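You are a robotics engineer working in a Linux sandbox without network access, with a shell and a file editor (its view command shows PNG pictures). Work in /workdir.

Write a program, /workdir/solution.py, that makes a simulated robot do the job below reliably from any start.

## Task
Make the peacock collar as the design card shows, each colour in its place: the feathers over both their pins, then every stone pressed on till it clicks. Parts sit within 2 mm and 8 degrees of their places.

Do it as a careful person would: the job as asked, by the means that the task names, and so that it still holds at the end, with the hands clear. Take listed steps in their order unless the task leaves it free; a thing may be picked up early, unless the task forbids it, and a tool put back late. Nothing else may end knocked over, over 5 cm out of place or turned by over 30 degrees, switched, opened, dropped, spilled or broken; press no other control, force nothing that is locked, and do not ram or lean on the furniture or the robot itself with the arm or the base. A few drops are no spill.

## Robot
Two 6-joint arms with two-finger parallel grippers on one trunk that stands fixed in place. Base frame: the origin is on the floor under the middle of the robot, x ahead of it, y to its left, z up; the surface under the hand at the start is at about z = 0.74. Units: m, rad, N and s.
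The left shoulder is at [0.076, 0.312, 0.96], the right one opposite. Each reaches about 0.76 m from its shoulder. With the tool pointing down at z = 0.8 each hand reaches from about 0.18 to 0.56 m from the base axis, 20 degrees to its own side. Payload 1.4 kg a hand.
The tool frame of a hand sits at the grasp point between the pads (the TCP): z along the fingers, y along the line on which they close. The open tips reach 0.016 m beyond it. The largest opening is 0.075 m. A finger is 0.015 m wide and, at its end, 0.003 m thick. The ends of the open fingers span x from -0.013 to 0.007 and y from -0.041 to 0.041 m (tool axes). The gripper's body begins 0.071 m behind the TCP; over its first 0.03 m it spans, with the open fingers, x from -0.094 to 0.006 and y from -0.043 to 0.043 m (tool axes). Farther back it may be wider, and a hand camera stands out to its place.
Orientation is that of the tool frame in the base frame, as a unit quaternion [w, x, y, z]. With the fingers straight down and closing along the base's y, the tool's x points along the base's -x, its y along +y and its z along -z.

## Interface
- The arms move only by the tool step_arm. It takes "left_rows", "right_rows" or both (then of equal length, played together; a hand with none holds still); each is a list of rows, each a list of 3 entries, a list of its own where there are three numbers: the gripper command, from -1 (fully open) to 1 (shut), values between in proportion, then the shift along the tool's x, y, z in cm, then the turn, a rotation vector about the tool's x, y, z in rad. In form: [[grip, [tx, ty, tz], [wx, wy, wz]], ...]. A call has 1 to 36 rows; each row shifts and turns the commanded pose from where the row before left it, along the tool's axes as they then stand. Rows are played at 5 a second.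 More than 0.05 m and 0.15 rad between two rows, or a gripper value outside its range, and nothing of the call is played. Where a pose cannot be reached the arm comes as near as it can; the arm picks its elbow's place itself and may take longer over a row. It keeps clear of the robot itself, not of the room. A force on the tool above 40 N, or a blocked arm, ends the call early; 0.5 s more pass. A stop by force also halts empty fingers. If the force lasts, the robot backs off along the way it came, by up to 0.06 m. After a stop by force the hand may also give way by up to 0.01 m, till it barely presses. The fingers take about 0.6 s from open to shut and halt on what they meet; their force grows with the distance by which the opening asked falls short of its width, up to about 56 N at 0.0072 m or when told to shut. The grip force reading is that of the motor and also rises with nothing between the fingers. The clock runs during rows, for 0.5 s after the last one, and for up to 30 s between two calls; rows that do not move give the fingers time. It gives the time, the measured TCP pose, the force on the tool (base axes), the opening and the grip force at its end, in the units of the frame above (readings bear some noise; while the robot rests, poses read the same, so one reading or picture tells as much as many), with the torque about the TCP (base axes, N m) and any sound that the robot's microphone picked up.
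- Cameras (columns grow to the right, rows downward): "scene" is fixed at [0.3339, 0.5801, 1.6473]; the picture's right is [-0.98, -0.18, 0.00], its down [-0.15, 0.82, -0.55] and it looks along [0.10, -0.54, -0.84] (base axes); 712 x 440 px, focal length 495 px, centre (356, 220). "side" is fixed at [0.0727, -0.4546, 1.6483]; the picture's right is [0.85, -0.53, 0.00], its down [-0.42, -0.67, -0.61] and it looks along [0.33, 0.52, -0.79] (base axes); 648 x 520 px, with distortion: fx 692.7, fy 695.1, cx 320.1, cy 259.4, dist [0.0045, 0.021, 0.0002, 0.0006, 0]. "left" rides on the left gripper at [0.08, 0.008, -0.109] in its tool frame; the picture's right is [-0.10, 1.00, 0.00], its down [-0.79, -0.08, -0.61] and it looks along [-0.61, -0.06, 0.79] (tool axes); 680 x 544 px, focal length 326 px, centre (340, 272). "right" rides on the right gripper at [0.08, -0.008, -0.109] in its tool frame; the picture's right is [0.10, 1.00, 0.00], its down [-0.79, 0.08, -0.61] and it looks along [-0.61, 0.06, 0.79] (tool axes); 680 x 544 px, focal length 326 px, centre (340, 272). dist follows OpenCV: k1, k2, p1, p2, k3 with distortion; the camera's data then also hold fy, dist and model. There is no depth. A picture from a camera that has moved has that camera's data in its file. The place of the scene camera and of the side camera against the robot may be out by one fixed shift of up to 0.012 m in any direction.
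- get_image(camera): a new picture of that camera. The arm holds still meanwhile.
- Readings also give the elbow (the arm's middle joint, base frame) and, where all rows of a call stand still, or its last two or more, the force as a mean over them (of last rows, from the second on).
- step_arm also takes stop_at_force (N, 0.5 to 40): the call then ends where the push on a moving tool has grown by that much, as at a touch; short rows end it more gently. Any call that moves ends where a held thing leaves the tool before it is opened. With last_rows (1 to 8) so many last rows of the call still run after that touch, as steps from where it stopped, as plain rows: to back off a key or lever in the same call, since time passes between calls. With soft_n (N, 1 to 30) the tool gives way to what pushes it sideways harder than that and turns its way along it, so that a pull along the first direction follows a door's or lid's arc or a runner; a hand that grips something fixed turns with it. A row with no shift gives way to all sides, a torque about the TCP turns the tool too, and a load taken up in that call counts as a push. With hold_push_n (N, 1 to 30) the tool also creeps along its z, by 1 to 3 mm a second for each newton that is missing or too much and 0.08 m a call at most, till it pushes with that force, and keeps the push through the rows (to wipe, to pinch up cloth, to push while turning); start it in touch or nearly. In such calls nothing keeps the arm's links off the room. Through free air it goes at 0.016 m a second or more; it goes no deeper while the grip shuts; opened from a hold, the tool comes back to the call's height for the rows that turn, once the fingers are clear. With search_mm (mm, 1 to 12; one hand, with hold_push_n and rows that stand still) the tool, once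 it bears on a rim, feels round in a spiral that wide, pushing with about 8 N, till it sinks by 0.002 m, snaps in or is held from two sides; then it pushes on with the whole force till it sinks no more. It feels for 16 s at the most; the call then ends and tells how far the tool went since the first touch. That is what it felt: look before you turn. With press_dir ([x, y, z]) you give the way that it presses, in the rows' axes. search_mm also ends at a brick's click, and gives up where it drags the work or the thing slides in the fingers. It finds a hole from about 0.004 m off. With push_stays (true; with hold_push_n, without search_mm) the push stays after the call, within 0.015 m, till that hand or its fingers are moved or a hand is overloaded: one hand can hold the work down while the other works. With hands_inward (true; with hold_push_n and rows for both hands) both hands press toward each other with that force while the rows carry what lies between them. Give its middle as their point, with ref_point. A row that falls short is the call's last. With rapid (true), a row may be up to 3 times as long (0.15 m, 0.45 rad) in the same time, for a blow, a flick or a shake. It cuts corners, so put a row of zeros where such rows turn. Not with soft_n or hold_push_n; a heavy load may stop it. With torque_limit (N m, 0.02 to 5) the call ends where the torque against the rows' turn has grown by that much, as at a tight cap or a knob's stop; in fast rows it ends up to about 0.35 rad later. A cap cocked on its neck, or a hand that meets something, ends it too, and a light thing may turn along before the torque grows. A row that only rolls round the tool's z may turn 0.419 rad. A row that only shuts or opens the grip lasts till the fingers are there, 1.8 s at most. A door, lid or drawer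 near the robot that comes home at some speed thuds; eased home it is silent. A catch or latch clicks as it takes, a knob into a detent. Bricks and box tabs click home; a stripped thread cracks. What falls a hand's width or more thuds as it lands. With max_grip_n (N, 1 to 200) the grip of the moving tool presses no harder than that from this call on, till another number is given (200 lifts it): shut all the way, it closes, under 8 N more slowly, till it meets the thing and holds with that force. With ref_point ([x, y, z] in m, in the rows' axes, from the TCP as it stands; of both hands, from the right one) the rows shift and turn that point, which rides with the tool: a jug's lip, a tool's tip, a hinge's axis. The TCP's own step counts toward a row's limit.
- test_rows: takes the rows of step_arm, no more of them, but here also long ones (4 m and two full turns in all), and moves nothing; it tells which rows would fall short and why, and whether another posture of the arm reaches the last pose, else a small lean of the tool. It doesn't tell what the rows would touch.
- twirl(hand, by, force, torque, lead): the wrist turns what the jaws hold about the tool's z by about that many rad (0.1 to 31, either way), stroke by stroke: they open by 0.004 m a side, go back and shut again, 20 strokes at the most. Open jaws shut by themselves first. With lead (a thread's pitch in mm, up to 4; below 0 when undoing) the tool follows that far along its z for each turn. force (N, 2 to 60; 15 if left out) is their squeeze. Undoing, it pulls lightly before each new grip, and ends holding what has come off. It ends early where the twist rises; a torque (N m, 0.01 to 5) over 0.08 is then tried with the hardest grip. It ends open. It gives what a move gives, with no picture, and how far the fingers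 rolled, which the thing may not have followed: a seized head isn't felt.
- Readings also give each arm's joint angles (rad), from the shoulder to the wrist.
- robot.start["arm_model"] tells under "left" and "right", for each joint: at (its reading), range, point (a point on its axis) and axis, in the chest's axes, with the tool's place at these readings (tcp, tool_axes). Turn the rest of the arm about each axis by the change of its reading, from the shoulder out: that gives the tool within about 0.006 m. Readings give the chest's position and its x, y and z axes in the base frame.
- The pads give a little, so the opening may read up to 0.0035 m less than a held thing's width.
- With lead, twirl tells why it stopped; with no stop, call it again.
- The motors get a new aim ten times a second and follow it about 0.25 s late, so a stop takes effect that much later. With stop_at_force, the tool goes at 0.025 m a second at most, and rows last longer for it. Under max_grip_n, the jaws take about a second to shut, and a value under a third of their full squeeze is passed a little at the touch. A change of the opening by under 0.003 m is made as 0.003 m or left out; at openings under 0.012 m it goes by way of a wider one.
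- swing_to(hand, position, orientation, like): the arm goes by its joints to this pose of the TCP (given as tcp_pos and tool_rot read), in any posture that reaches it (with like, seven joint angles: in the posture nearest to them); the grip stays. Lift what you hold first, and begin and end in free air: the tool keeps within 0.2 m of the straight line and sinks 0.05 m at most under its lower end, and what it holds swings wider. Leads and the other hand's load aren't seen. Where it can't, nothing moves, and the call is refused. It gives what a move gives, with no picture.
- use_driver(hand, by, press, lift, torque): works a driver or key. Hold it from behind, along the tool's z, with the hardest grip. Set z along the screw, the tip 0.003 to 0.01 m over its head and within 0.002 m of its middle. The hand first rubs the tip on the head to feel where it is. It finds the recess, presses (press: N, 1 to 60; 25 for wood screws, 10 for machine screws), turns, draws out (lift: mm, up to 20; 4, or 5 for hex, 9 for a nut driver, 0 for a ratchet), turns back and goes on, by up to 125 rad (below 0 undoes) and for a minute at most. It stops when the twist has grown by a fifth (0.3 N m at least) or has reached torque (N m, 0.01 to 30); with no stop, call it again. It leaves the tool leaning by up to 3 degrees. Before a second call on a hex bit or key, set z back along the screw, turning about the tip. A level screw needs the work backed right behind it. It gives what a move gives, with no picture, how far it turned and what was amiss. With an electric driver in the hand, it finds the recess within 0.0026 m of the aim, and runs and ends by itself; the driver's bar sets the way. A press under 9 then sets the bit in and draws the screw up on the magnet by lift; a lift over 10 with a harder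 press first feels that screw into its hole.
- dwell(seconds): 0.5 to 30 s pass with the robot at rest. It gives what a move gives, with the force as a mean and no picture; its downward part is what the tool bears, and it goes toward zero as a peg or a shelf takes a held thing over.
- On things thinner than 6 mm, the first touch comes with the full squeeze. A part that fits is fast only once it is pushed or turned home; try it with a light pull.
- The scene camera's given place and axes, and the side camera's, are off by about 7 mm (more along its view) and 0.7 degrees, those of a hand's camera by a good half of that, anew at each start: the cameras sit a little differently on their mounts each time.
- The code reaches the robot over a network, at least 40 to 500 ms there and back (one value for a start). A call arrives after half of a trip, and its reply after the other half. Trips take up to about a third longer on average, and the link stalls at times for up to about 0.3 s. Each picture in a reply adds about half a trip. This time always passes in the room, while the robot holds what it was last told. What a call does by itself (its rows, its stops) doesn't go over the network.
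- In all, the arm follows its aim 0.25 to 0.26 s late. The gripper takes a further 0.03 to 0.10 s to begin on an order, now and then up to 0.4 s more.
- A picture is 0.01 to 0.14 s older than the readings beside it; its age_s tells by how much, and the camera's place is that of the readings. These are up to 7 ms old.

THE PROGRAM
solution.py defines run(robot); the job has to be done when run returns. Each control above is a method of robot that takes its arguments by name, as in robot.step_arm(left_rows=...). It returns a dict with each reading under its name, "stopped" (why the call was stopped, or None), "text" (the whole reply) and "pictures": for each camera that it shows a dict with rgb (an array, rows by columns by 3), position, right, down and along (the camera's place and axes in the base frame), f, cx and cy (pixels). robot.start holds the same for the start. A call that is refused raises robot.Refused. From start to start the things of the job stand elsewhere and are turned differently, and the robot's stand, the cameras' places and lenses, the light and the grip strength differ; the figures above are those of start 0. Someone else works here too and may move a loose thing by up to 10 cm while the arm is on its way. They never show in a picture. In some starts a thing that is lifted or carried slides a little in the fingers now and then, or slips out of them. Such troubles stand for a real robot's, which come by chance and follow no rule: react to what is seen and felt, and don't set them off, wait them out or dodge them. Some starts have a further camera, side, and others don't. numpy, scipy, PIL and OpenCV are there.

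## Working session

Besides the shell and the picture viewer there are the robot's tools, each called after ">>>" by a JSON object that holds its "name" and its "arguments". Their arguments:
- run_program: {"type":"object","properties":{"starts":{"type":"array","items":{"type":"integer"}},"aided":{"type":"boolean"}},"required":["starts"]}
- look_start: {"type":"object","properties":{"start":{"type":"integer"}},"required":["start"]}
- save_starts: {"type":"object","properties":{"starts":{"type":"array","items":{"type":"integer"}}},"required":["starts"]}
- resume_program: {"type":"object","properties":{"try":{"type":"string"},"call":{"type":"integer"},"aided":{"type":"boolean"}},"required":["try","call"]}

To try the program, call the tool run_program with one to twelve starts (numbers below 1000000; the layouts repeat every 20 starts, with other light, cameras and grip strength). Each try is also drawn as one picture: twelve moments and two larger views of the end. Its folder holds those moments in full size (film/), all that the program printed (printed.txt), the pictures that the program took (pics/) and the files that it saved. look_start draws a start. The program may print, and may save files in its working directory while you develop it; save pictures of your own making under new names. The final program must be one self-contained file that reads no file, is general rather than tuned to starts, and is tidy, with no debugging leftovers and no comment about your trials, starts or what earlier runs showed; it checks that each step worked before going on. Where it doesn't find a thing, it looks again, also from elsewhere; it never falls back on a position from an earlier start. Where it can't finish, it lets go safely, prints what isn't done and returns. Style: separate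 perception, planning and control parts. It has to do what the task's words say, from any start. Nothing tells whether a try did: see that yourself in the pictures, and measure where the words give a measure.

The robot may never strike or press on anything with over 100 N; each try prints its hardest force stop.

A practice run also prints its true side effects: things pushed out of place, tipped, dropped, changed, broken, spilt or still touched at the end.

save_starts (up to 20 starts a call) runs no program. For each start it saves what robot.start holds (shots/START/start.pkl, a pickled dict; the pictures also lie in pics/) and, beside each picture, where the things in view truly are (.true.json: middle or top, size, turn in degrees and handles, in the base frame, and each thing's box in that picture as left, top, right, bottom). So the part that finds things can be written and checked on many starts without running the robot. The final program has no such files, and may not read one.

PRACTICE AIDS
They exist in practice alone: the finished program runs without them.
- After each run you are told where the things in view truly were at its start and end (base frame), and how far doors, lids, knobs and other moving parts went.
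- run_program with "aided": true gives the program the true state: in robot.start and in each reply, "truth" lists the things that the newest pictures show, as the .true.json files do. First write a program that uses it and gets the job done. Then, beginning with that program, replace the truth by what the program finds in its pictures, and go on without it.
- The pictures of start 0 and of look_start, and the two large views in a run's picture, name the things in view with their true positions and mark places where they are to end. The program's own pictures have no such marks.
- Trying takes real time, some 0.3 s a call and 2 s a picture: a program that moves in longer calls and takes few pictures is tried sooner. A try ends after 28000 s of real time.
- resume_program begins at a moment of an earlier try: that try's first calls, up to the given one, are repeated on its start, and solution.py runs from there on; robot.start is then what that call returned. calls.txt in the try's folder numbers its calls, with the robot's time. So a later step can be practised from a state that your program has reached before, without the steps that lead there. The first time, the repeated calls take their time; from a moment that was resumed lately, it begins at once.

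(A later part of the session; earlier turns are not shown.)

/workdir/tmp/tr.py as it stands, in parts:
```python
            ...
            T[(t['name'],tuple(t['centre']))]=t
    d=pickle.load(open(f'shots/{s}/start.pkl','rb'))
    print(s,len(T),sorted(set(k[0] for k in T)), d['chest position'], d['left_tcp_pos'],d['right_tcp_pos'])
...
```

```bash
cd /workdir; ls -R runs/003_start13 | head -70; head -150 runs/003_start13/printed.txt; head -20 runs/003_start13/calls.txt
```

```text
runs/003_start13:
calls.txt
film
film.png
log.pkl
pics
printed.txt
solution.py

runs/003_start13/film:
00_0s.png
01_5s.png
02_10s.png
03_10s.png
04_15s.png
05_21s.png
06_26s.png
07_31s.png
08_36s.png
09_36s.png
10_43s.png
11_44s.png

runs/003_start13/pics:
000_left.json
000_left.png
000_right.json
000_right.png
000_scene.json
000_scene.png
000_side.json
000_side.png
003_left.json
003_left.png
007_left.json
007_left.png
009_left.json
009_left.png
011_left.json
011_left.png
014_left.json
014_left.png
016_left.json
016_left.png
018_left.json
018_left.png
021_left.json
021_left.png
023_left.json
023_left.png
054_left.json
054_left.png
/workdir/runs/003_start13 3.13.15 (main, Aug  5 2026, 12:25:43) [GCC 15.3.0] ['Refused', '__class__', '__copy__', '__deepcopy__', '__delattr__', '__dict__', '__dir__', '__doc__', '__eq__', '__firstlineno__', '__format__', '__ge__', '__getattr__', '__getattribute__', '__getstate__', '__gt__', '__hash__', '__init__', '__init_subclass__', '__le__', '__lt__', '__module__', '__ne__', '__new__', '__reduce__', '__reduce_ex__', '__repr__', '__setattr__', '__sizeof__', '__static_attributes__', '__str__', '__subclasshook__', '__weakref__', '_answer', '_n', 'start']
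step_arm t 0.8 real 0.6 pics [] None
   err mm [0.2 0.2 0. ] rot [0. 0. 0.] [0.2, -0.1, 0.3] 0.075
time_s: 0.8
left_tcp_pos: [0.3173, 0.1124, 0.9689]
left_tool_rot: [0.006, 0.0, 1.0, 0.004]
left_ft_force: [0.2, -0.1, 0.3]
left_mean force: [0.51, 0.1, -0.3]
left_torque: [-0.03, 0.0, -0.02]
left_gripper_width: 0.075
left_gripper_force: 0.1
left_joint angles: [0.564, 0.312, 0.0, 1.504, 1.319, 1.585, 0.564]
left_elbow: [0.145, 0.246, 1.211]
right_tcp_pos: [0.3232, -0.2261, 0.9689]
right_tool_rot: [0.004, -0.002, 1.0, 0.006]
right_ft_force: [-0.3, 0.2, -0.5]
right_mean force: [-0.15, 0.23, -0.05]
right_torque: [-0.01, 0.0, -0.02]
right_gripper_width: 0.075
right_gripper_force: 0.0
right_joint angles: [0.23, 0.159, 0.0, 1.696, 1.276, 1.56, 0.227]
right_elbow: [0.1201, -0.286, 1.2209]
left joints allow a turn about the tool's z of: [2.793, -1.396]
chest position: [0.0001, 0.0001, 0.96]
chest axes: [[1.0, 0.0, 0.0], [0.0, 1.0, 0.0], [0.0, 0.0, 1.0]]
step_arm t 2.7 real 1.2 pics [] None
   err mm [-5.5  1.6  2.9] rot [0.57 0.34 0.11] [-1.6, 0.5, -0.2] 0.075
time_s: 2.7
left_tcp_pos: [0.4145, 0.2016, 0.9029]
left_tool_rot: [-0.003, -0.001, 1.0, 0.005]
left_ft_force: [-1.6, 0.5, -0.2]
left_torque: [0.0, 0.03, 0.05]
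left_gripper_width: 0.075
left_gripper_force: 0.1
left_joint angles: [0.246, 0.572, 0.0, 1.395, 1.183, 1.58, 0.248]
left_elbow: [0.2182, 0.2599, 1.1822]
right_tcp_pos: [0.3232, -0.2261, 0.9689]
right_tool_rot: [0.004, -0.002, 1.0, 0.006]
right_ft_force: [0.2, 0.2, 0.6]
right_torque: [0.0, 0.0, 0.01]
right_gripper_width: 0.075
right_gripper_force: 0.0
right_joint angles: [0.23, 0.159, 0.0, 1.696, 1.276, 1.56, 0.227]
right_elbow: [0.1201, -0.286, 1.2209]
left joints allow a turn about the tool's z of: [2.269, -1.745]
chest position: [0.0001, 0.0001, 0.96]
chest axes: [[1.0, 0.0, 0.0], [0.0, 1.0, 0.0], [0.0, 0.0, 1.0]]
get_image t None real 0.8 pics ['left'] None
taken ['stopped', 'text', 'taken', 'truth', 'pictures']
step_arm t 3.8 real 1.3 pics [] None
   err mm [-5.5  1.7  2.9] rot [0.57 0.34 0.23] [-1.8, 1.5, 0.3] 0.075
step_arm t 5.0 real 0.9 pics [] None
   err mm [-4.5  0.8  4.1] rot [0.57 0.34 0.11] [-3.4, 0.2, 0.1] 0.075
get_image t None real 0.7 pics ['left'] None
step_arm t 6.6 real 1.0 pics [] None
   err mm [ 2.9 -0.6  8.4] rot [ 0.34 -0.8   0.23] [0.7, -0.2, 1.1] 0.038
get_image t None real 0.6 pics ['left'] None
step_arm t 8.3 real 1.0 pics [] None
   err mm [ 0.1  3.4 -4.5] rot [ 0.69  0.92 -0.23] [2.7, 0.2, -0.1] 0.038
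get_image t None real 0.6 pics ['left'] None
step_arm t 10.2 real 1.2 pics [] None
   err mm [-0.7  3.3 -7.6] rot [ 0.69  0.8  -0.34] [-0.1, 0.2, -0.8] 0.0
get_image t None real 0.7 pics ['left'] None
step_arm t 12.9 real 1.8 pics [] None
   err mm [ 0.8 16.1  5.4] rot [-1.03 -1.37 -0.34] [0.1, 0.2, -0.6] 0.075
get_image t None real 0.6 pics ['left'] None
step_arm t 14.1 real 0.9 pics [] None
   err mm [-3.  19.8 -3.5] rot [ 0.23  0.23 -0.23] [1.2, -1.1, 0.1] 0.075
get_image t None real 0.6 pics ['left'] None
step_arm t 15.4 real 0.8 pics [] None
   err mm [ -2.3  19.8 -11.8] rot [ 0.69  0.69 -0.23] [1.7, -1.6, -1.1] 0.075
get_image t None real 0.7 pics ['left'] None
step_arm t 18.1 real 1.7 pics [] None
   err mm [-2.4 13.3 -1.1] rot [-0.27 -0.5   0.32] [-1.4, 1.0, 1.0] 0.075
get_image t None real 0.6 pics ['left'] None
[1, 0, 0]
step_arm t 19.2 real 0.7 pics [] None
   err mm [-2.6 13.9 -0.9] rot [-0.27 -0.5   0.32] [-0.9, 1.1, -0.3] 0.075
[1, 0, 0]
step_arm t 20.0 real 0.6 pics [] None
   err mm [-3.6 13.9 -0.4] rot [-0.12 -0.46  0.32] [-1.9, 0.4, 0.3] 0.075
[1, 0, 0]
step_arm t 20.9 real 0.6 pics [] None
   err mm [-3.8 14.  -0.1] rot [-0.27 -0.5   0.42] [-1.1, 0.6, -0.8] 0.075
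[-1, 0, 0]
step_arm t 21.8 real 0.8 pics [] None
   err mm [-2.8 13.9  0. ] rot [-0.33 -0.6   0.42] [-0.7, 0.3, -0.1] 0.075
[-1, 0, 0]
step_arm t 22.6 real 0.6 pics [] None
   err mm [-2.  13.8  0. ] rot [-0.33 -0.6   0.32] [-1.1, -0.1, 0.2] 0.075
[-1, 0, 0]
step_arm t 23.5 real 0.6 pics [] None
   err mm [-1.8 14.6 -0.6] rot [-0.27 -0.5   0.32] [0.5, -0.8, 0.1] 0.075
[-1, 0, 0]
step_arm t 24.3 real 0.6 pics [] None
   err mm [-0.8 14.6 -0.7] rot [-0.12 -0.46  0.32] [0.6, -0.4, 1.0] 0.075
[-2, 0, 0]
step_arm t 25.2 real 0.6 pics [] None
   err mm [-1.5 15.4 -2.5] rot [ 0.1  -0.05  0.17] [1.3, -1.3, -0.2] 0.075
[-2, 0, 0]
step_arm t 26.0 real 0.6 pics [] None
   err mm [-3.6 18.4 -7.3] rot [0.59 0.59 0.17] [2.0, -1.8, 0.7] 0.075
[0, 1, 0]
step_arm t 26.9 real 0.8 pics [] None
   err mm [-4.1 18.1 -8.4] rot [0.64 0.69 0.17] [1.2, -0.9, 0.6] 0.075
[0, 1, 0]
step_arm t 27.8 real 0.6 pics [] None
   err mm [-4.7 17.9 -9.5] rot [0.74 0.64 0.32] [1.8, -1.6, -0.6] 0.075
[0, 1, 0]
step_arm t 28.6 real 0.6 pics [] None
   err mm [ -5.5  18.4 -10.2] rot [0.75 0.9  0.32] [1.3, -1.7, -0.1] 0.075
[0, 2, 0]
step_arm t 29.4 real 0.6 pics [] None
   err mm [-6.1 17.6 -9.8] rot [0.75 0.9  0.32] [1.7, -1.9, -0.7] 0.075
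[0, -1, 0]
step_arm t 30.3 real 0.6 pics [] None
   err mm [-6.2 18.5 -9.9] rot [0.75 0.9  0.32] [0.5, -1.2, -0.5] 0.075
[0, -2, 0]
step_arm t 31.2 real 0.6 pics [] None
   err mm [-7.2 19.6 -9.9] rot [0.85 0.84 0.17] [-1.7, 1.0, -0.1] 0.075
[0, -2, 0]
step_arm t 32.0 real 0.8 pics [] None
   err mm [-6.6 21.  -9.6] rot [0.75 0.9  0.07] [-0.9, -0.5, -0.6] 0.075
[0, 0, 1]
step_arm t 32.9 real 0.6 pics [] None
   err mm [ -6.6  21.  -10.5] rot [0.75 0.9  0.07] [-1.4, 0.4, -0.3] 0.075
[0, 0, 2]
step_arm t 33.7 real 0.6 pics [] None
   err mm [-4.3 18.5 -9.9] rot [0.48 0.39 0.07] [0.5, 0.5, -1.2] 0.075
[0, 0, 2]
step_arm t 34.6 real 0.6 pics [] None
   err mm [ -4.3  19.  -11.4] rot [0.53 0.49 0.07] [-0.5, 0.2, -1.8] 0.075
[0, 0, 2]
step_arm t 35.5 real 0.6 pics [] None
   err mm [ -4.6  19.5 -12.6] rot [0.59 0.59 0.07] [-0.4, 0.3, -0.8] 0.075
[0, 0, -2]
step_arm t 36.3 real 0.6 pics [] None
   err mm [ -4.8  18.8 -11. ] rot [0.69 0.54 0.07] [-1.4, 1.6, -0.1] 0.075
[0, 0, -2]
step_arm t 37.2 real 0.8 pics [] None
   err mm [-4.6 18.7 -8.9] rot [0.53 0.49 0.07] [0.4, 0.2, -0.1] 0.075
[0, 0, -2]
step_arm t 38.0 real 0.7 pics [] None
   err mm [-4.4 19.  -7.1] rot [0.53 0.49 0.07] [0.0, -0.3, -0.2] 0.075
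dwell t 40.7 real 1.6 pics [] None
   err mm [-4.3 19.  -6.9] rot [0.48 0.39 0.07] [-0.2, -1.1, -0.5] 0.075
time_s: 40.7
left_tcp_pos: [0.4107, 0.039, 0.8041]
left_tool_rot: [-0.005, 0.479, 0.878, 0.002]
left_ft_force: [-0.2, -1.1, -0.5]
1 0.8 s step_arm
2 2.7 s step_arm
3 2.8 s get_image
4 3.8 s step_arm
5 5.0 s step_arm
6 5.2 s get_image
7 6.6 s step_arm
8 6.8 s get_image
9 8.3 s step_arm
10 8.4 s get_image
11 10.2 s step_arm
12 10.3 s get_image
13 12.9 s step_arm
14 13.0 s get_image
15 14.1 s step_arm
16 14.3 s get_image
17 15.4 s step_arm
18 15.6 s get_image
19 18.1 s step_arm
20 18.2 s get_image
```

```bash
cd /workdir; cat > tmp/mo.py <<'E'
import sys,cv2,numpy as np
# usage: mo.py out cols scale crop(x0,y0,x1,y1|-) files
out,cols,sc,crop=sys.argv[1],int(sys.argv[2]),float(sys.argv[3]),sys.argv[4]
ims=[]
for f in sys.argv[5:]:
    im=cv2.imread(f)
    if crop!='-':
        x0,y0,x1,y1=map(int,crop.split(','));im=im[y0:y1,x0:x1]
    im=cv2.resize(im,None,fx=sc,fy=sc,interpolation=cv2.INTER_CUBIC if sc>1 else cv2.INTER_AREA)
    cv2.putText(im,f.split('/')[-1][:-4],(3,14),0,0.5,(0,255,255),1)
    ims.append(im)
H=max(i.shape[0] for i in ims);W=max(i.shape[1] for i in ims)
ims=[cv2.copyMakeBorder(i,0,H-i.shape[0],0,W-i.shape[1],0) for i in ims]
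while len(ims)%cols: ims.append(np.zeros_like(ims[0]))
cv2.imwrite(out,np.vstack([np.hstack(ims[i:i+cols]) for i in range(0,len(ims),cols)]))
E
cd runs/003_start13/pics; python3 ../../../tmp/mo.py /workdir/tmp/a.png 3 0.8 - 003_left.png 007_left.png 009_left.png 011_left.png 014_left.png 016_left.png 018_left.png 021_left.png 023_left.png
```

```text
(no output)
```

View /workdir/tmp/a.png

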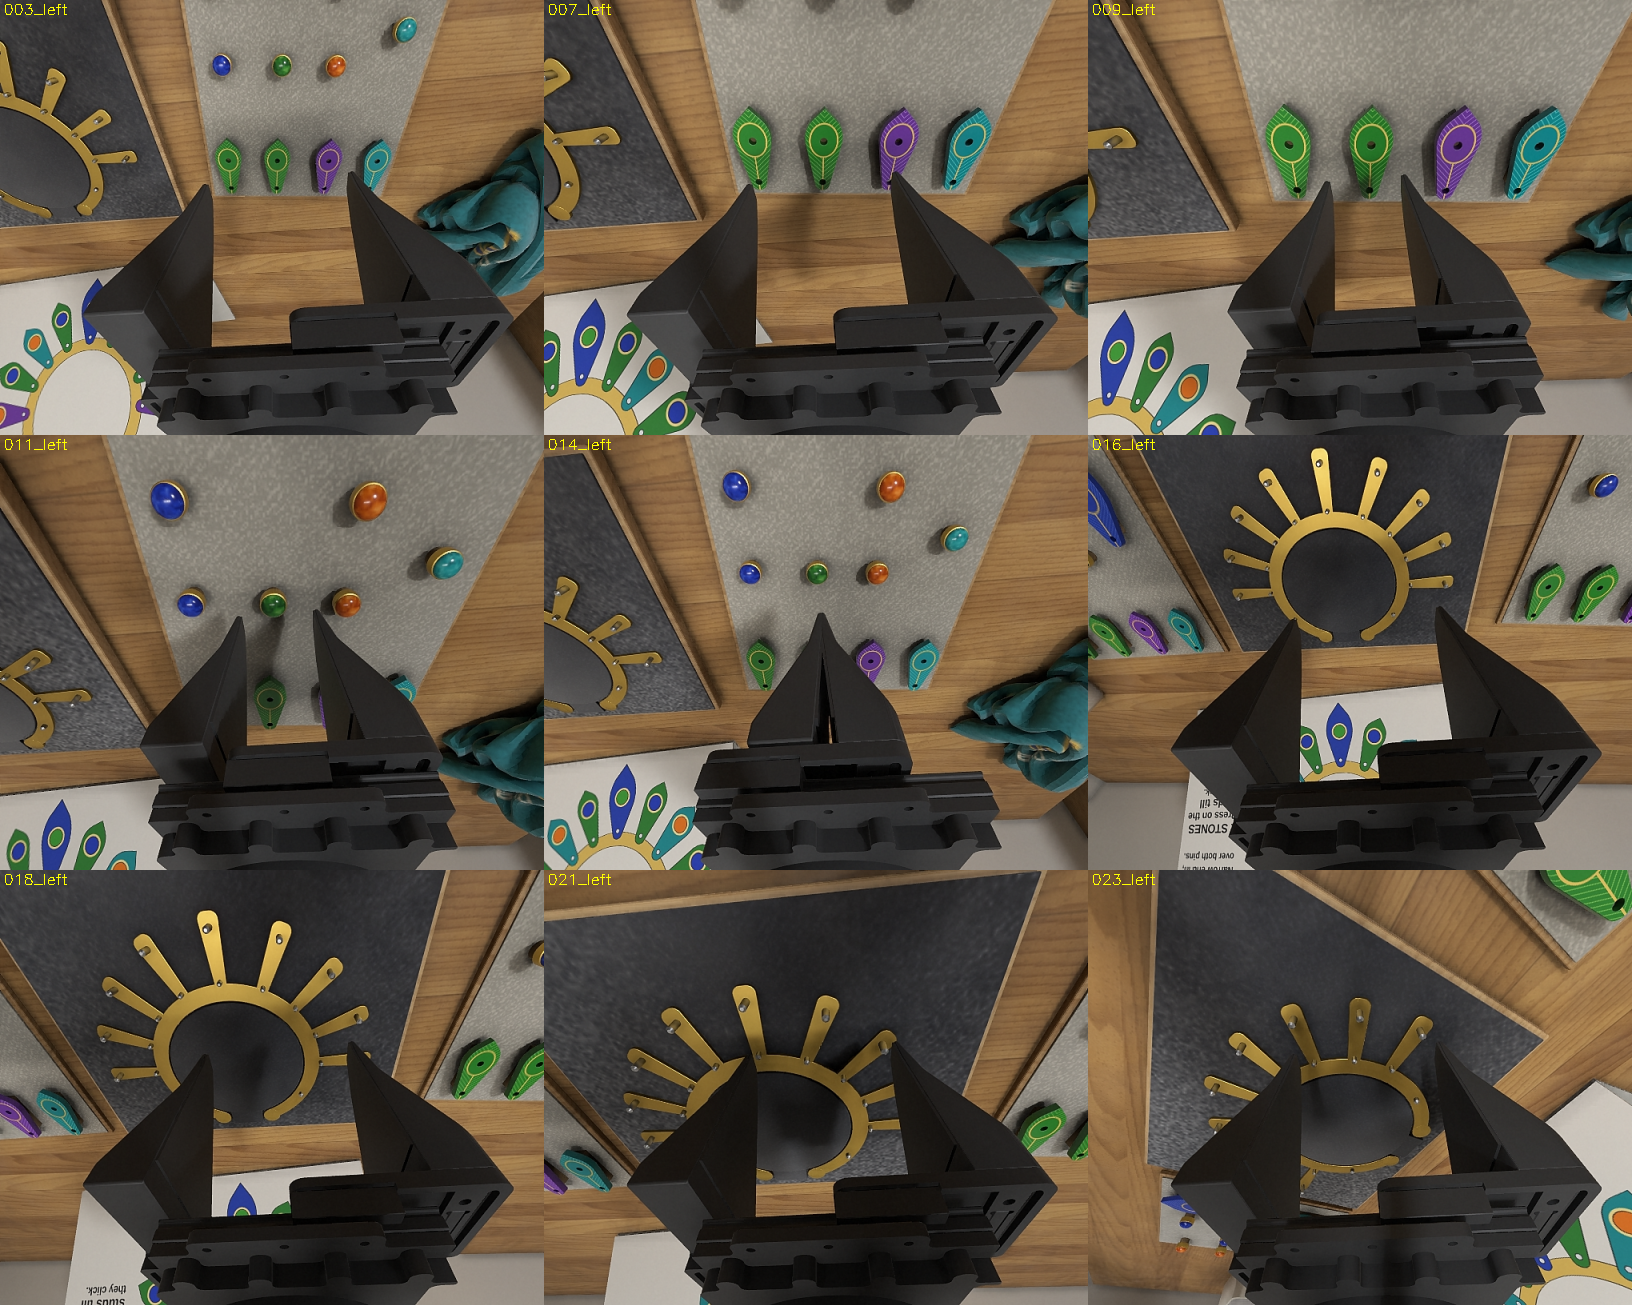

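```bash
cd /workdir/runs/003_start13/pics; python3 ../../../tmp/mo.py /workdir/tmp/a.png 1 4 200,110,600,270 009_left.png 021_left.png; python3 ../../../tmp/mo.py /workdir/tmp/b.png 1 4 160,40,540,280 011_left.png; cat 009_left.json 021_left.json
```

```text
{"position": [0.3905, 0.2033, 0.9157], "right": [0.095, 0.9954, 0.0105], "down": [0.7794, -0.081, 0.6213], "along": [0.6194, -0.0508, -0.7834], "f": 325.8, "cx": 340.0, "cy": 272.0, "age_s": 0.042}{"position": [0.2881, -0.0129, 0.9076], "right": [0.1025, 0.9947, 0.0128], "down": [0.7954, -0.0896, 0.5993], "along": [0.5973, -0.0513, -0.8004], "f": 325.8, "cx": 340.0, "cy": 272.0, "age_s": 0.021}
```

View /workdir/tmp/a.png

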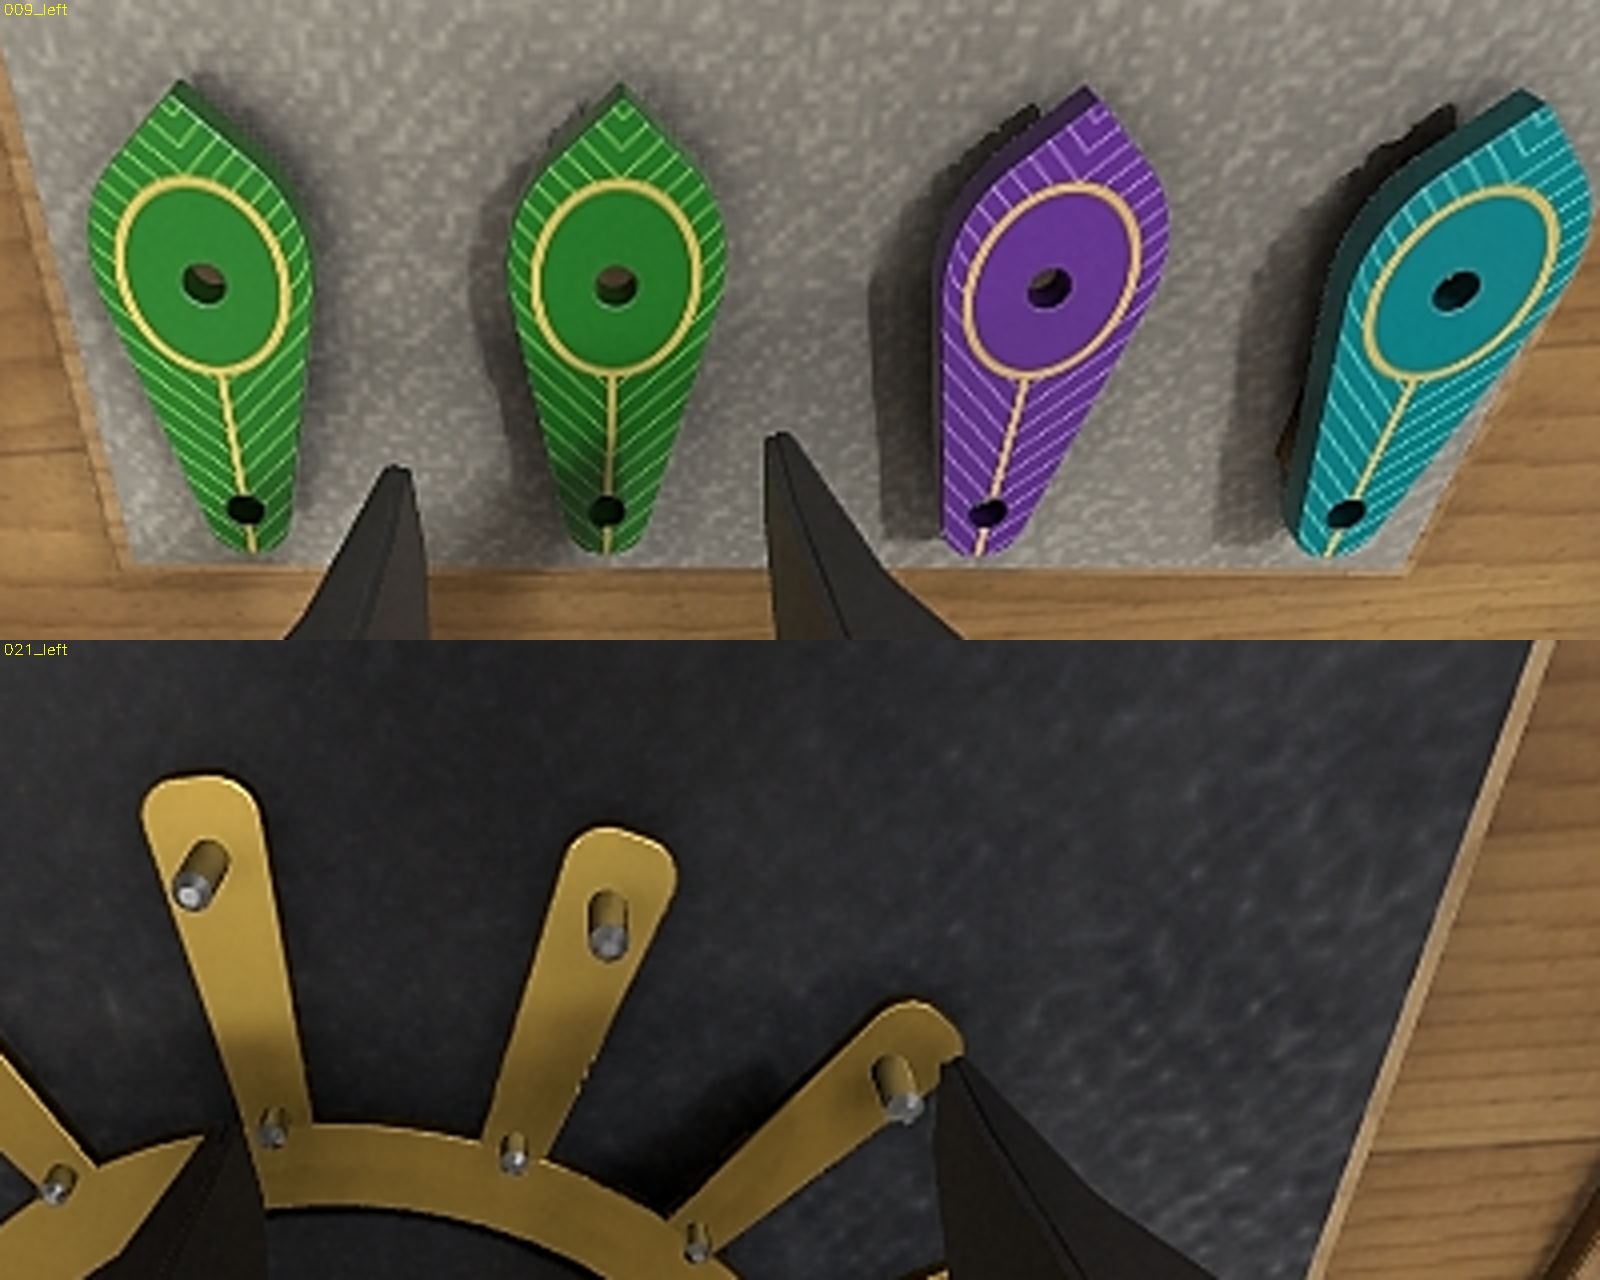

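View /workdir/tmp/b.png

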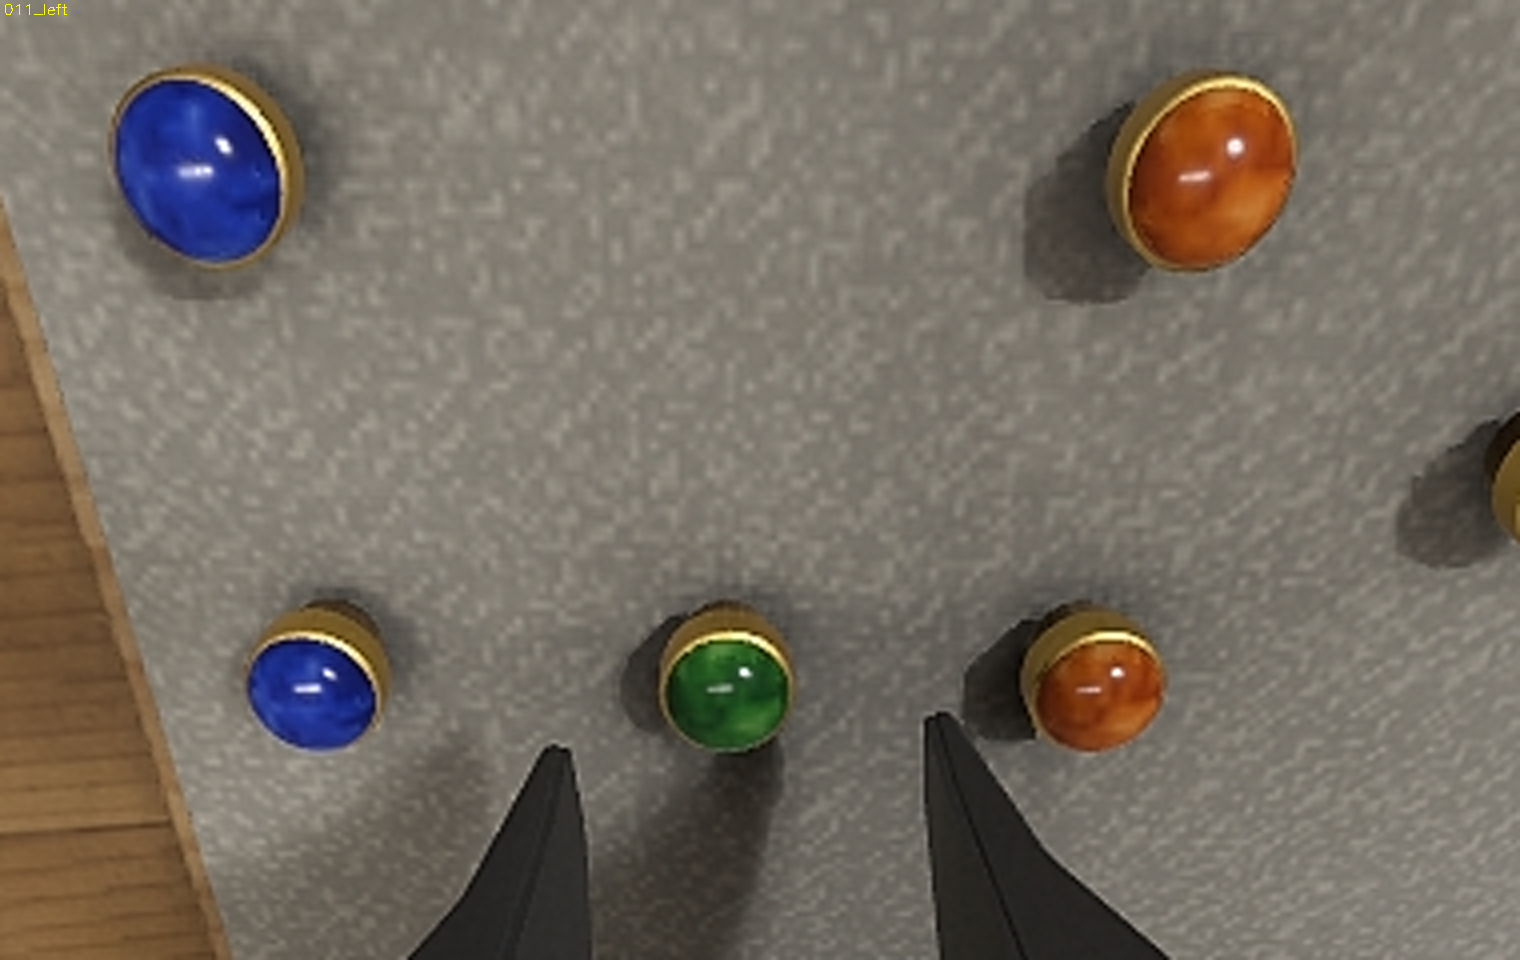

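```bash
cd /workdir; cat > tmp/kin.py <<'E'
import numpy as np
from scipy.spatial.transform import Rotation as Rot
def q2R(q): return Rot.from_quat([q[1],q[2],q[3],q[0]]).as_matrix()
IDX=[0,1,3,4,5,6]
class Kin:
    def __init__(s,start,h):
        m=start['arm_model'][h]
        s.q0=np.array(m['at'])[IDX]
        s.pt=np.array(m['point'])[IDX]+np.array([0,0,0.96]);s.ax=np.array(m['axis'])[IDX]
        s.ax/=np.linalg.norm(s.ax,axis=1)[:,None]
        s.p=np.array(m['tcp'])+np.array([0,0,0.96]);s.R=Rot.from_matrix(np.array(m['tool_axes']).T).as_matrix()
    def fk(s,q,jac=False):
        R=np.eye(3);t=np.zeros(3);A=[];Pp=[]
        for i in range(6):
            A.append(R@s.ax[i]);Pp.append(R@s.pt[i]+t)
            Ri=Rot.from_rotvec(s.ax[i]*(q[i]-s.q0[i])).as_matrix()
            t=R@(s.pt[i]-Ri@s.pt[i])+t;R=R@Ri
        p=R@s.p+t;Rt=R@s.R
        if jac:
            A=np.array(A);J=np.vstack([np.cross(A,p-np.array(Pp)).T,A.T]);return p,Rt,J
        return p,Rt
    def ik(s,p,R,q):
        q=np.array(q,float)
        for _ in range(30):
            p1,R1,J=s.fk(q,True)
            e=np.r_[p-p1,Rot.from_matrix(R@R1.T).as_rotvec()]
            d=np.linalg.solve(J,e);q+=d*min(1,0.3/max(1e-9,abs(d).max()))
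            if abs(d).max()<1e-7:break
        return q
E
cat > tmp/an1.py <<'E'
import pickle,sys;sys.path.insert(0,'tmp')
from kin import *
np.set_printoptions(suppress=True,linewidth=200,precision=1)
st=pickle.load(open('shots/13/start.pkl','rb'));K=Kin(st,'left')
L=pickle.load(open('runs/003_start13/log.pkl','rb'))
pq=None
for name,kw,r,P,R in L:
    if 'left_tcp_pos' not in r: continue
    q=np.array(r['left_joint angles'])[IDX]
    p,Rm=K.fk(q)
    qm=K.ik(np.array(r['left_tcp_pos']),q2R(r['left_tool_rot']),q)
    qc=K.ik(P,R,q)
    if pq is None: pq=(q,qc)
    print('fkerr',(p-r['left_tcp_pos'])*1e3,'dcmd',(qc-pq[1])*1e3,'dq',(q-pq[0])*1e3,'cmd-q',(qc-q)*1e3)
    pq=(q,qc)
E
python3 tmp/an1.py
```

```text
fkerr [-0.2 -0.   0.2] dcmd [0. 0. 0. 0. 0. 0.] dq [0. 0. 0. 0. 0. 0.] cmd-q [-0.1  1.  -0.3 -0.  -1.  -0.2]
fkerr [-0.5 -0.  -0.2] dcmd [-321.2  277.8 -128.6 -143.4  -13.2 -321.1] dq [-318.  260. -109. -136.   -5. -316.] cmd-q [ -3.2  18.7 -19.9  -7.4  -9.1  -5.3]
fkerr [-0.5 -0.2 -0.2] dcmd [ 0.  0. -0.  0.  0.  0.] dq [0. 0. 0. 0. 0. 2.] cmd-q [ -3.2  18.7 -19.9  -7.4  -9.1  -7.3]
fkerr [-0.1  0.1  0.1] dcmd [ -19.6  273.9 -184.6  -89.3    0.   -19.6] dq [ -19.  274. -187.  -89.    1.  -21.] cmd-q [ -3.8  18.6 -17.5  -7.6 -10.1  -5.8]
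fkerr [-0.3 -0.2  0.4] dcmd [  0.   39.2  51.8 -91.    0.   -0. ] dq [  0.  44.  21. -83.   0.   0.] cmd-q [ -3.8  13.8  13.4 -15.7 -10.1  -5.8]
fkerr [-0.1  0.5  0.1] dcmd [  28.4 -324.9  581.1 -256.3   -0.    28.4] dq [  19. -290.  583. -264.   -1.   14.] cmd-q [  5.6 -21.1  11.5  -7.9  -9.1   8.5]
fkerr [0.1 0.  0.2] dcmd [  0.  -91.9 -79.1 171.    0.    0. ] dq [  2. -92. -65. 155.   0.   0.] cmd-q [  3.6 -21.   -2.6   8.1  -9.1   8.5]
fkerr [-0.4 -0.4  0.1] dcmd [  473.1   597.3 -1226.4   629.1    -0.    473.1] dq [  454.   553. -1229.   630.    -7.   452.] cmd-q [22.7 23.3  0.   7.2 -2.1 29.7]
fkerr [-0.3 -0.2  0. ] dcmd [   0.    75.    35.3 -110.4   -0.     0. ] dq [  -2.  -26.  290. -228.   -2.    1.] cmd-q [  24.7  124.3 -254.7  124.8   -0.1   28.7]
fkerr [-0.5 -0.2  0.4] dcmd [  40.5 -148.6  446.  -297.4   -0.    40.5] dq [  40.  -65.  318. -241.    0.   39.] cmd-q [  25.3   40.8 -126.7   68.4   -0.1   30.2]
fkerr [-0.2 -0.3 -0.2] dcmd [  -74.6    39.    -74.5    35.6     0.  -1074.6] dq [  -66.    13.   -70.    30.     2. -1058.] cmd-q [  16.6   66.7 -131.2   74.    -2.1   13.6]
fkerr [-0.2 -0.4  0. ] dcmd [-1.3  4.6 -8.8  4.2  0.  -1.3] dq [-2.  0. -2.  1.  0.  0.] cmd-q [  17.3   71.3 -138.    77.2   -2.1   12.3]
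fkerr [-0.6 -0.1 -0.3] dcmd [-1.3  4.6 -8.9  4.3  0.  -1.3] dq [ 0.  1. -2.  4.  0.  0.] cmd-q [  16.1   75.  -145.    77.5   -2.1   11. ]
fkerr [-0.6  0.4 -0.4] dcmd [-1.3  4.7 -9.1  4.4  0.  -1.3] dq [-2.  0. -1.  0.  0. -2.] cmd-q [  16.8   79.7 -153.    81.8   -2.1   11.7]
fkerr [-0.1  0.1 -0.2] dcmd [ 1.3 -4.7  9.1 -4.4 -0.   1.3] dq [ 0. -1.  0. -2.  0.  0.] cmd-q [  18.1   76.  -144.    79.5   -2.1   13. ]
fkerr [-0.1  0.4 -0.4] dcmd [ 1.3 -4.6  8.9 -4.3 -0.   1.3] dq [0. 0. 1. 0. 0. 0.] cmd-q [  19.3   71.3 -136.    75.2   -2.1   14.3]
fkerr [ 0.1 -0.  -0.7] dcmd [ 1.3 -4.6  8.8 -4.2 -0.   1.3] dq [ 0.  0.  4. -2.  0.  0.] cmd-q [  20.6   66.7 -131.2   73.    -2.1   15.6]
fkerr [ 0.1 -0.  -0.6] dcmd [ 1.3 -4.5  8.7 -4.2 -0.   1.3] dq [0. 0. 0. 0. 0. 0.] cmd-q [  21.9   62.2 -122.5   68.8   -2.1   16.8]
fkerr [0.2 0.1 0. ] dcmd [ 2.6 -8.9 17.  -8.2 -0.   2.6] dq [ 2. -2. 10.  0.  0.  0.] cmd-q [  22.5   55.3 -115.5   60.7   -2.1   19.4]
fkerr [-0.2  0.3 -0.2] dcmd [ 2.6 -8.7 16.6 -7.9 -0.   2.6] dq [  0.  -2.  27. -10.  -2.   0.] cmd-q [  25.1   48.6 -125.8   62.7   -0.1   22. ]
fkerr [0.2 0.1 0.2] dcmd [-1.6 -3.6  6.8 -3.3  0.  -1.6] dq [ 0.  0.  3. -2.  2.  0.] cmd-q [  23.5   45.1 -122.    61.5   -2.1   20.4]
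fkerr [-0.3  0.2 -0.2] dcmd [-1.6 -3.5  6.8 -3.2  0.  -1.6] dq [ 0.  0.  7. -3.  0.  0.] cmd-q [  22.    41.5 -122.2   61.2   -2.1   18.9]
fkerr [ 0.1  0.1 -0.1] dcmd [-1.6 -3.5  6.7 -3.2  0.  -1.6] dq [-2. -5. 12. -7.  0.  0.] cmd-q [  22.4   43.  -127.5   65.1   -2.1   17.3]
fkerr [ 0.   0.6 -0.3] dcmd [-3.1 -6.9 13.2 -6.3  0.  -3.1] dq [-2. -5.  9. -2.  0. -1.] cmd-q [  21.3   41.1 -123.4   60.8   -2.1   15.2]
fkerr [ 0.1  0.7 -0.2] dcmd [ 1.6  3.4 -6.6  3.1 -0.   1.6] dq [0. 0. 0. 0. 0. 0.] cmd-q [  22.8   44.5 -129.9   63.9   -2.1   16.8]
fkerr [0.1 0.2 0.1] dcmd [  3.1   7.  -13.3   6.3  -0.    3.1] dq [ 4.  1. -3.  3.  0.  1.] cmd-q [  22.    50.5 -140.2   67.2   -2.1   18.9]
fkerr [0.2 0.2 0.2] dcmd [  3.1   7.1 -13.6   6.5  -0.    3.1] dq [ 0.  0. -2. -1.  0.  0.] cmd-q [  25.1   57.6 -151.8   74.7   -2.1   22. ]
fkerr [-0.3  0.6 -0.3] dcmd [-0.  -1.  -2.1  3.1  0.  -0. ] dq [0. 0. 2. 0. 0. 0.] cmd-q [  25.1   56.6 -155.9   77.8   -2.1   22. ]
fkerr [-0.3  0.2 -0. ] dcmd [ 0.  -2.  -4.2  6.2  0.   0. ] dq [  2.   0. -14.   3.   0.   0.] cmd-q [  23.1   54.6 -146.1   81.    -2.1   22. ]
fkerr [-0.1  0.6  0. ] dcmd [-0.  -2.  -4.3  6.3  0.   0. ] dq [-2.  0. -2.  4.  0.  0.] cmd-q [  25.1   52.6 -148.4   83.3   -2.1   22. ]
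fkerr [-0.2  0.5 -0.1] dcmd [ 0.  -1.9 -4.4  6.3  0.   0. ] dq [ 0.  0. -2.  5.  0. -1.] cmd-q [  25.1   50.7 -150.8   84.6   -2.1   23. ]
fkerr [-0.2  0.2  0.2] dcmd [ 0.   1.9  4.4 -6.3  0.  -0. ] dq [ 2.  0.  0. -2.  0.  1.] cmd-q [  23.1   52.6 -146.4   80.3   -2.1   22. ]
fkerr [-0. -0. -0.] dcmd [-0.   2.   4.3 -6.3  0.  -0. ] dq [ 0.  0.  0. -2.  0.  0.] cmd-q [  23.1   54.6 -142.1   76.    -2.1   22. ]
fkerr [-0.2 -0.3  0.2] dcmd [-0.   2.   4.2 -6.2 -0.   0. ] dq [0. 0. 0. 0. 0. 0.] cmd-q [  23.1   56.6 -137.9   69.8   -2.1   22. ]
fkerr [-0.3 -0.3 -0. ] dcmd [0. 0. 0. 0. 0. 0.] dq [0. 0. 0. 0. 0. 0.] cmd-q [  23.1   56.6 -137.9   69.8   -2.1   22. ]
fkerr [ 0.3  0.2 -0. ] dcmd [-237.3 -267.9  -67.1  335.    -0.   762.7] dq [-238. -258.  -68.  328.    5.  749.] cmd-q [  23.8   46.7 -137.    76.8   -7.1   35.7]
```

```bash
cd /workdir; python3 - <<'E'
import pickle,sys;sys.path.insert(0,'tmp')
from kin import *
np.set_printoptions(suppress=True,linewidth=200,precision=4)
L=pickle.load(open('runs/003_start13/log.pkl','rb'))
for i,(name,kw,r,P,R) in enumerate(L):
    if i in (10,12,14): print(i,name,P,r['text'].replace('\n',' | '),[k for k in r])
st=pickle.load(open('shots/13/start.pkl','rb'));K=Kin(st,'left')
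print(K.pt,K.ax,K.p,K.q0)
for z in (0.77,0.80,0.85,0.9):
  q=K.q0.copy()
  for rr in np.arange(0.3,0.62,0.02):
    p=np.array([0.06+rr,0.3,z]);R=np.diag([-1.,1,-1])
    q=K.ik(p,R,q);e=np.linalg.norm(K.fk(q)[0]-p)
    if e>1e-4:break
    if rr>0.43 or rr<0.31:print(z,round(rr,2),q)
E
```

```text
10 step_arm [0.378 0.207 0.85 ] time_s: 10.2 | left_tcp_pos: [0.3773, 0.2103, 0.8424] | left_tool_rot: [-0.007, 0.003, 1.0, 0.006] | left_ft_force: [-0.1, 0.2, -0.8] | left_mean force: [-0.13, -0.13, -0.94] | left_torque: [0.06, -0.02, 0.01] | left_gripper_width: 0.0 | left_gripper_force: 44.9 | left_joint angles: [0.248, 0.508, 0.0, 1.747, 0.902, 1.58, 0.243] | left_elbow: [0.2041, 0.2641, 1.191] | right_tcp_pos: [0.3232, -0.2261, 0.9689] | right_tool_rot: [0.004, -0.002, 1.0, 0.006] | right_ft_force: [-0.8, -0.8, 0.5] | right_mean force: [-0.01, 0.05, -0.23] | right_torque: [-0.01, 0.02, 0.01] | right_gripper_width: 0.075 | right_gripper_force: 0.0 | right_joint angles: [0.23, 0.159, 0.0, 1.696, 1.276, 1.56, 0.227] | right_elbow: [0.1201, -0.286, 1.2209] | left joints allow a turn about the tool's z of: [2.443, -1.745] | chest position: [0.0001, 0.0001, 0.96] | chest axes: [[1.0, 0.0, 0.0], [0.0, 1.0, 0.0], [0.0, 0.0, 1.0]] ['stopped', 'text', 'time_s', 'left_tcp_pos', 'left_tool_rot', 'left_ft_force', 'left_mean force', 'left_torque', 'left_gripper_width', 'left_gripper_force', 'left_joint angles', 'left_elbow', 'right_tcp_pos', 'right_tool_rot', 'right_ft_force', 'right_mean force', 'right_torque', 'right_gripper_width', 'right_gripper_force', 'right_joint angles', 'right_elbow', "left joints allow a turn about the tool's z of", 'chest position', 'chest axes', 'truth', 'pictures']
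12 step_arm [ 0.4  -0.04  0.9 ] time_s: 12.9 | left_tcp_pos: [0.4008, -0.0239, 0.9054] | left_tool_rot: [0.012, 0.003, 1.0, -0.009] | left_ft_force: [0.1, 0.2, -0.6] | left_torque: [-0.01, 0.02, 0.01] | left_gripper_width: 0.075 | left_gripper_force: 0.0 | left_joint angles: [0.702, 1.061, 0.0, 0.518, 1.532, 1.573, 0.695] | left_elbow: [0.251, 0.138, 1.0888] | left hand out of reach, approached as far as the arm can: row 9 (row 9: joint 4 at its end (1 is at the shoulder); short by 0.017 m and 0.0 rad) | right_tcp_pos: [0.3232, -0.2261, 0.9689] | right_tool_rot: [0.004, -0.002, 1.0, 0.006] | right_ft_force: [-0.6, 0.0, 1.1] | right_torque: [0.02, 0.02, 0.0] | right_gripper_width: 0.075 | right_gripper_force: 0.0 | right_joint angles: [0.23, 0.159, 0.0, 1.696, 1.276, 1.56, 0.227] | right_elbow: [0.1201, -0.286, 1.2209] | left joints allow a turn about the tool's z of: [0.0, -1.222] | chest position: [0.0001, 0.0001, 0.96] | chest axes: [[1.0, 0.0, 0.0], [0.0, 1.0, 0.0], [0.0, 0.0, 1.0]] ['stopped', 'text', 'time_s', 'left_tcp_pos', 'left_tool_rot', 'left_ft_force', 'left_torque', 'left_gripper_width', 'left_gripper_force', 'left_joint angles', 'left_elbow', 'left hand out of reach, approached as far as the arm can', 'right_tcp_pos', 'right_tool_rot', 'right_ft_force', 'right_torque', 'right_gripper_width', 'right_gripper_force', 'right_joint angles', 'right_elbow', "left joints allow a turn about the tool's z of", 'chest position', 'chest axes', 'truth', 'pictures']
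14 step_arm [ 0.4  -0.04  0.85] time_s: 14.1 | left_tcp_pos: [0.397, -0.0202, 0.8465] | left_tool_rot: [-0.002, 0.002, 1.0, 0.002] | left_ft_force: [1.2, -1.1, 0.1] | left_torque: [0.04, -0.02, -0.01] | left_gripper_width: 0.075 | left_gripper_force: 0.0 | left_joint angles: [0.7, 1.035, 0.0, 0.808, 1.304, 1.571, 0.696] | left_elbow: [0.2489, 0.141, 1.0951] | right_tcp_pos: [0.3232, -0.2261, 0.9689] | right_tool_rot: [0.004, -0.002, 1.0, 0.006] | right_ft_force: [0.6, 0.9, 0.3] | right_torque: [0.02, -0.03, -0.01] | right_gripper_width: 0.075 | right_gripper_force: 0.0 | right_joint angles: [0.23, 0.159, 0.0, 1.696, 1.276, 1.56, 0.227] | right_elbow: [0.1201, -0.286, 1.2209] | left joints allow a turn about the tool's z of: [2.793, -1.222] | chest position: [0.0001, 0.0001, 0.96] | chest axes: [[1.0, 0.0, 0.0], [0.0, 1.0, 0.0], [0.0, 0.0, 1.0]] ['stopped', 'text', 'time_s', 'left_tcp_pos', 'left_tool_rot', 'left_ft_force', 'left_torque', 'left_gripper_width', 'left_gripper_force', 'left_joint angles', 'left_elbow', 'right_tcp_pos', 'right_tool_rot', 'right_ft_force', 'right_torque', 'right_gripper_width', 'right_gripper_force', 'right_joint angles', 'right_elbow', "left joints allow a turn about the tool's z of", 'chest position', 'chest axes', 'truth', 'pictures']
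[[0.06   0.3    0.9191]
 [0.0769 0.2893 0.96  ]
 [0.1455 0.246  1.2112]
 [0.3587 0.1112 1.2097]
 [0.3925 0.0899 1.136 ]
 [0.3595 0.1113 1.1004]] [[ 0.      0.     -1.    ]
 [ 0.5342  0.8454  0.    ]
 [ 0.5342  0.8454  0.    ]
 [ 0.5342  0.8454  0.    ]
 [ 0.8454 -0.5341  0.0058]
 [-0.0119 -0.0079  0.9999]] [0.317  0.1124 0.9689] [0.5636 0.3122 1.5047 1.3188 1.5839 0.5632]
0.77 0.3 [0.0002 0.5616 2.0057 0.5742 1.5709 0.0001]
0.77 0.44 [0.0001 1.0322 1.1229 0.9865 1.5709 0.0001]
0.77 0.46 [0.0001 1.1352 0.9203 1.086  1.5709 0.0001]
0.77 0.48 [0.0001 1.2821 0.6275 1.2319 1.5709 0.0001]
0.8 0.3 [0.0002 0.4868 1.9758 0.6789 1.5709 0.0001]
0.8 0.44 [0.0001 0.9876 1.0841 1.0697 1.5709 0.0001]
0.8 0.46 [0.0001 1.0978 0.8721 1.1716 1.5709 0.0001]
0.8 0.48 [0.0001 1.2662 0.5401 1.3352 1.5709 0.0001]
0.85 0.3 [0.0002 0.3852 1.8961 0.8602 1.5709 0.0001]
0.85 0.44 [0.0001 0.9395 0.9726 1.2294 1.5709 0.0001]
0.85 0.46 [0.0001 1.0723 0.7223 1.3469 1.5709 0.0001]
0.9 0.3 [0.0002 0.3154 1.7794 1.0467 1.5709 0.0001]
0.9 0.44 [0.0001 0.9388 0.7753 1.4274 1.5709 0.0001]
```

```bash
cd /workdir; python3 - <<'E'
import pickle,cv2,numpy as np,sys
sys.path.insert(0,'tmp')
from kin import *
ims=[]
for s,h,c in [(4,'left','scene'),(11,'left','scene'),(19,'left','scene'),(6,'left','scene'),(1,'left','scene'),(9,'left','scene')]:
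    d=pickle.load(open(f'shots/{s}/start.pkl','rb'));p=d['pictures'][c]
    X=np.array(d[h+'_tcp_pos'])-p['position'];z=X@p['along']
    u=p['cx']+p['f']*X@p['right']/z;v=p['cy']+p['f']*X@p['down']/z
    im=cv2.copyMakeBorder(p['rgb'][:,:,::-1],100,100,100,100,0)
    im=im[int(v)+100-80:int(v)+100+40,int(u)+100-80:int(u)+100+50]
    im=(255*(im/255.)**0.6).astype(np.uint8)
    im=cv2.resize(im,None,fx=4,fy=4,interpolation=cv2.INTER_CUBIC);cv2.circle(im,(320,320),3,(0,0,255),-1)
    cv2.putText(im,'%d  %.2f mm/px'%(s,z/p['f']*1000/4),(3,14),0,0.5,(0,255,255),1)
    ims.append(im)
cv2.imwrite('tmp/a.png',np.vstack([np.hstack(ims[:3]),np.hstack(ims[3:])]))
E
```

```text
(no output)
```

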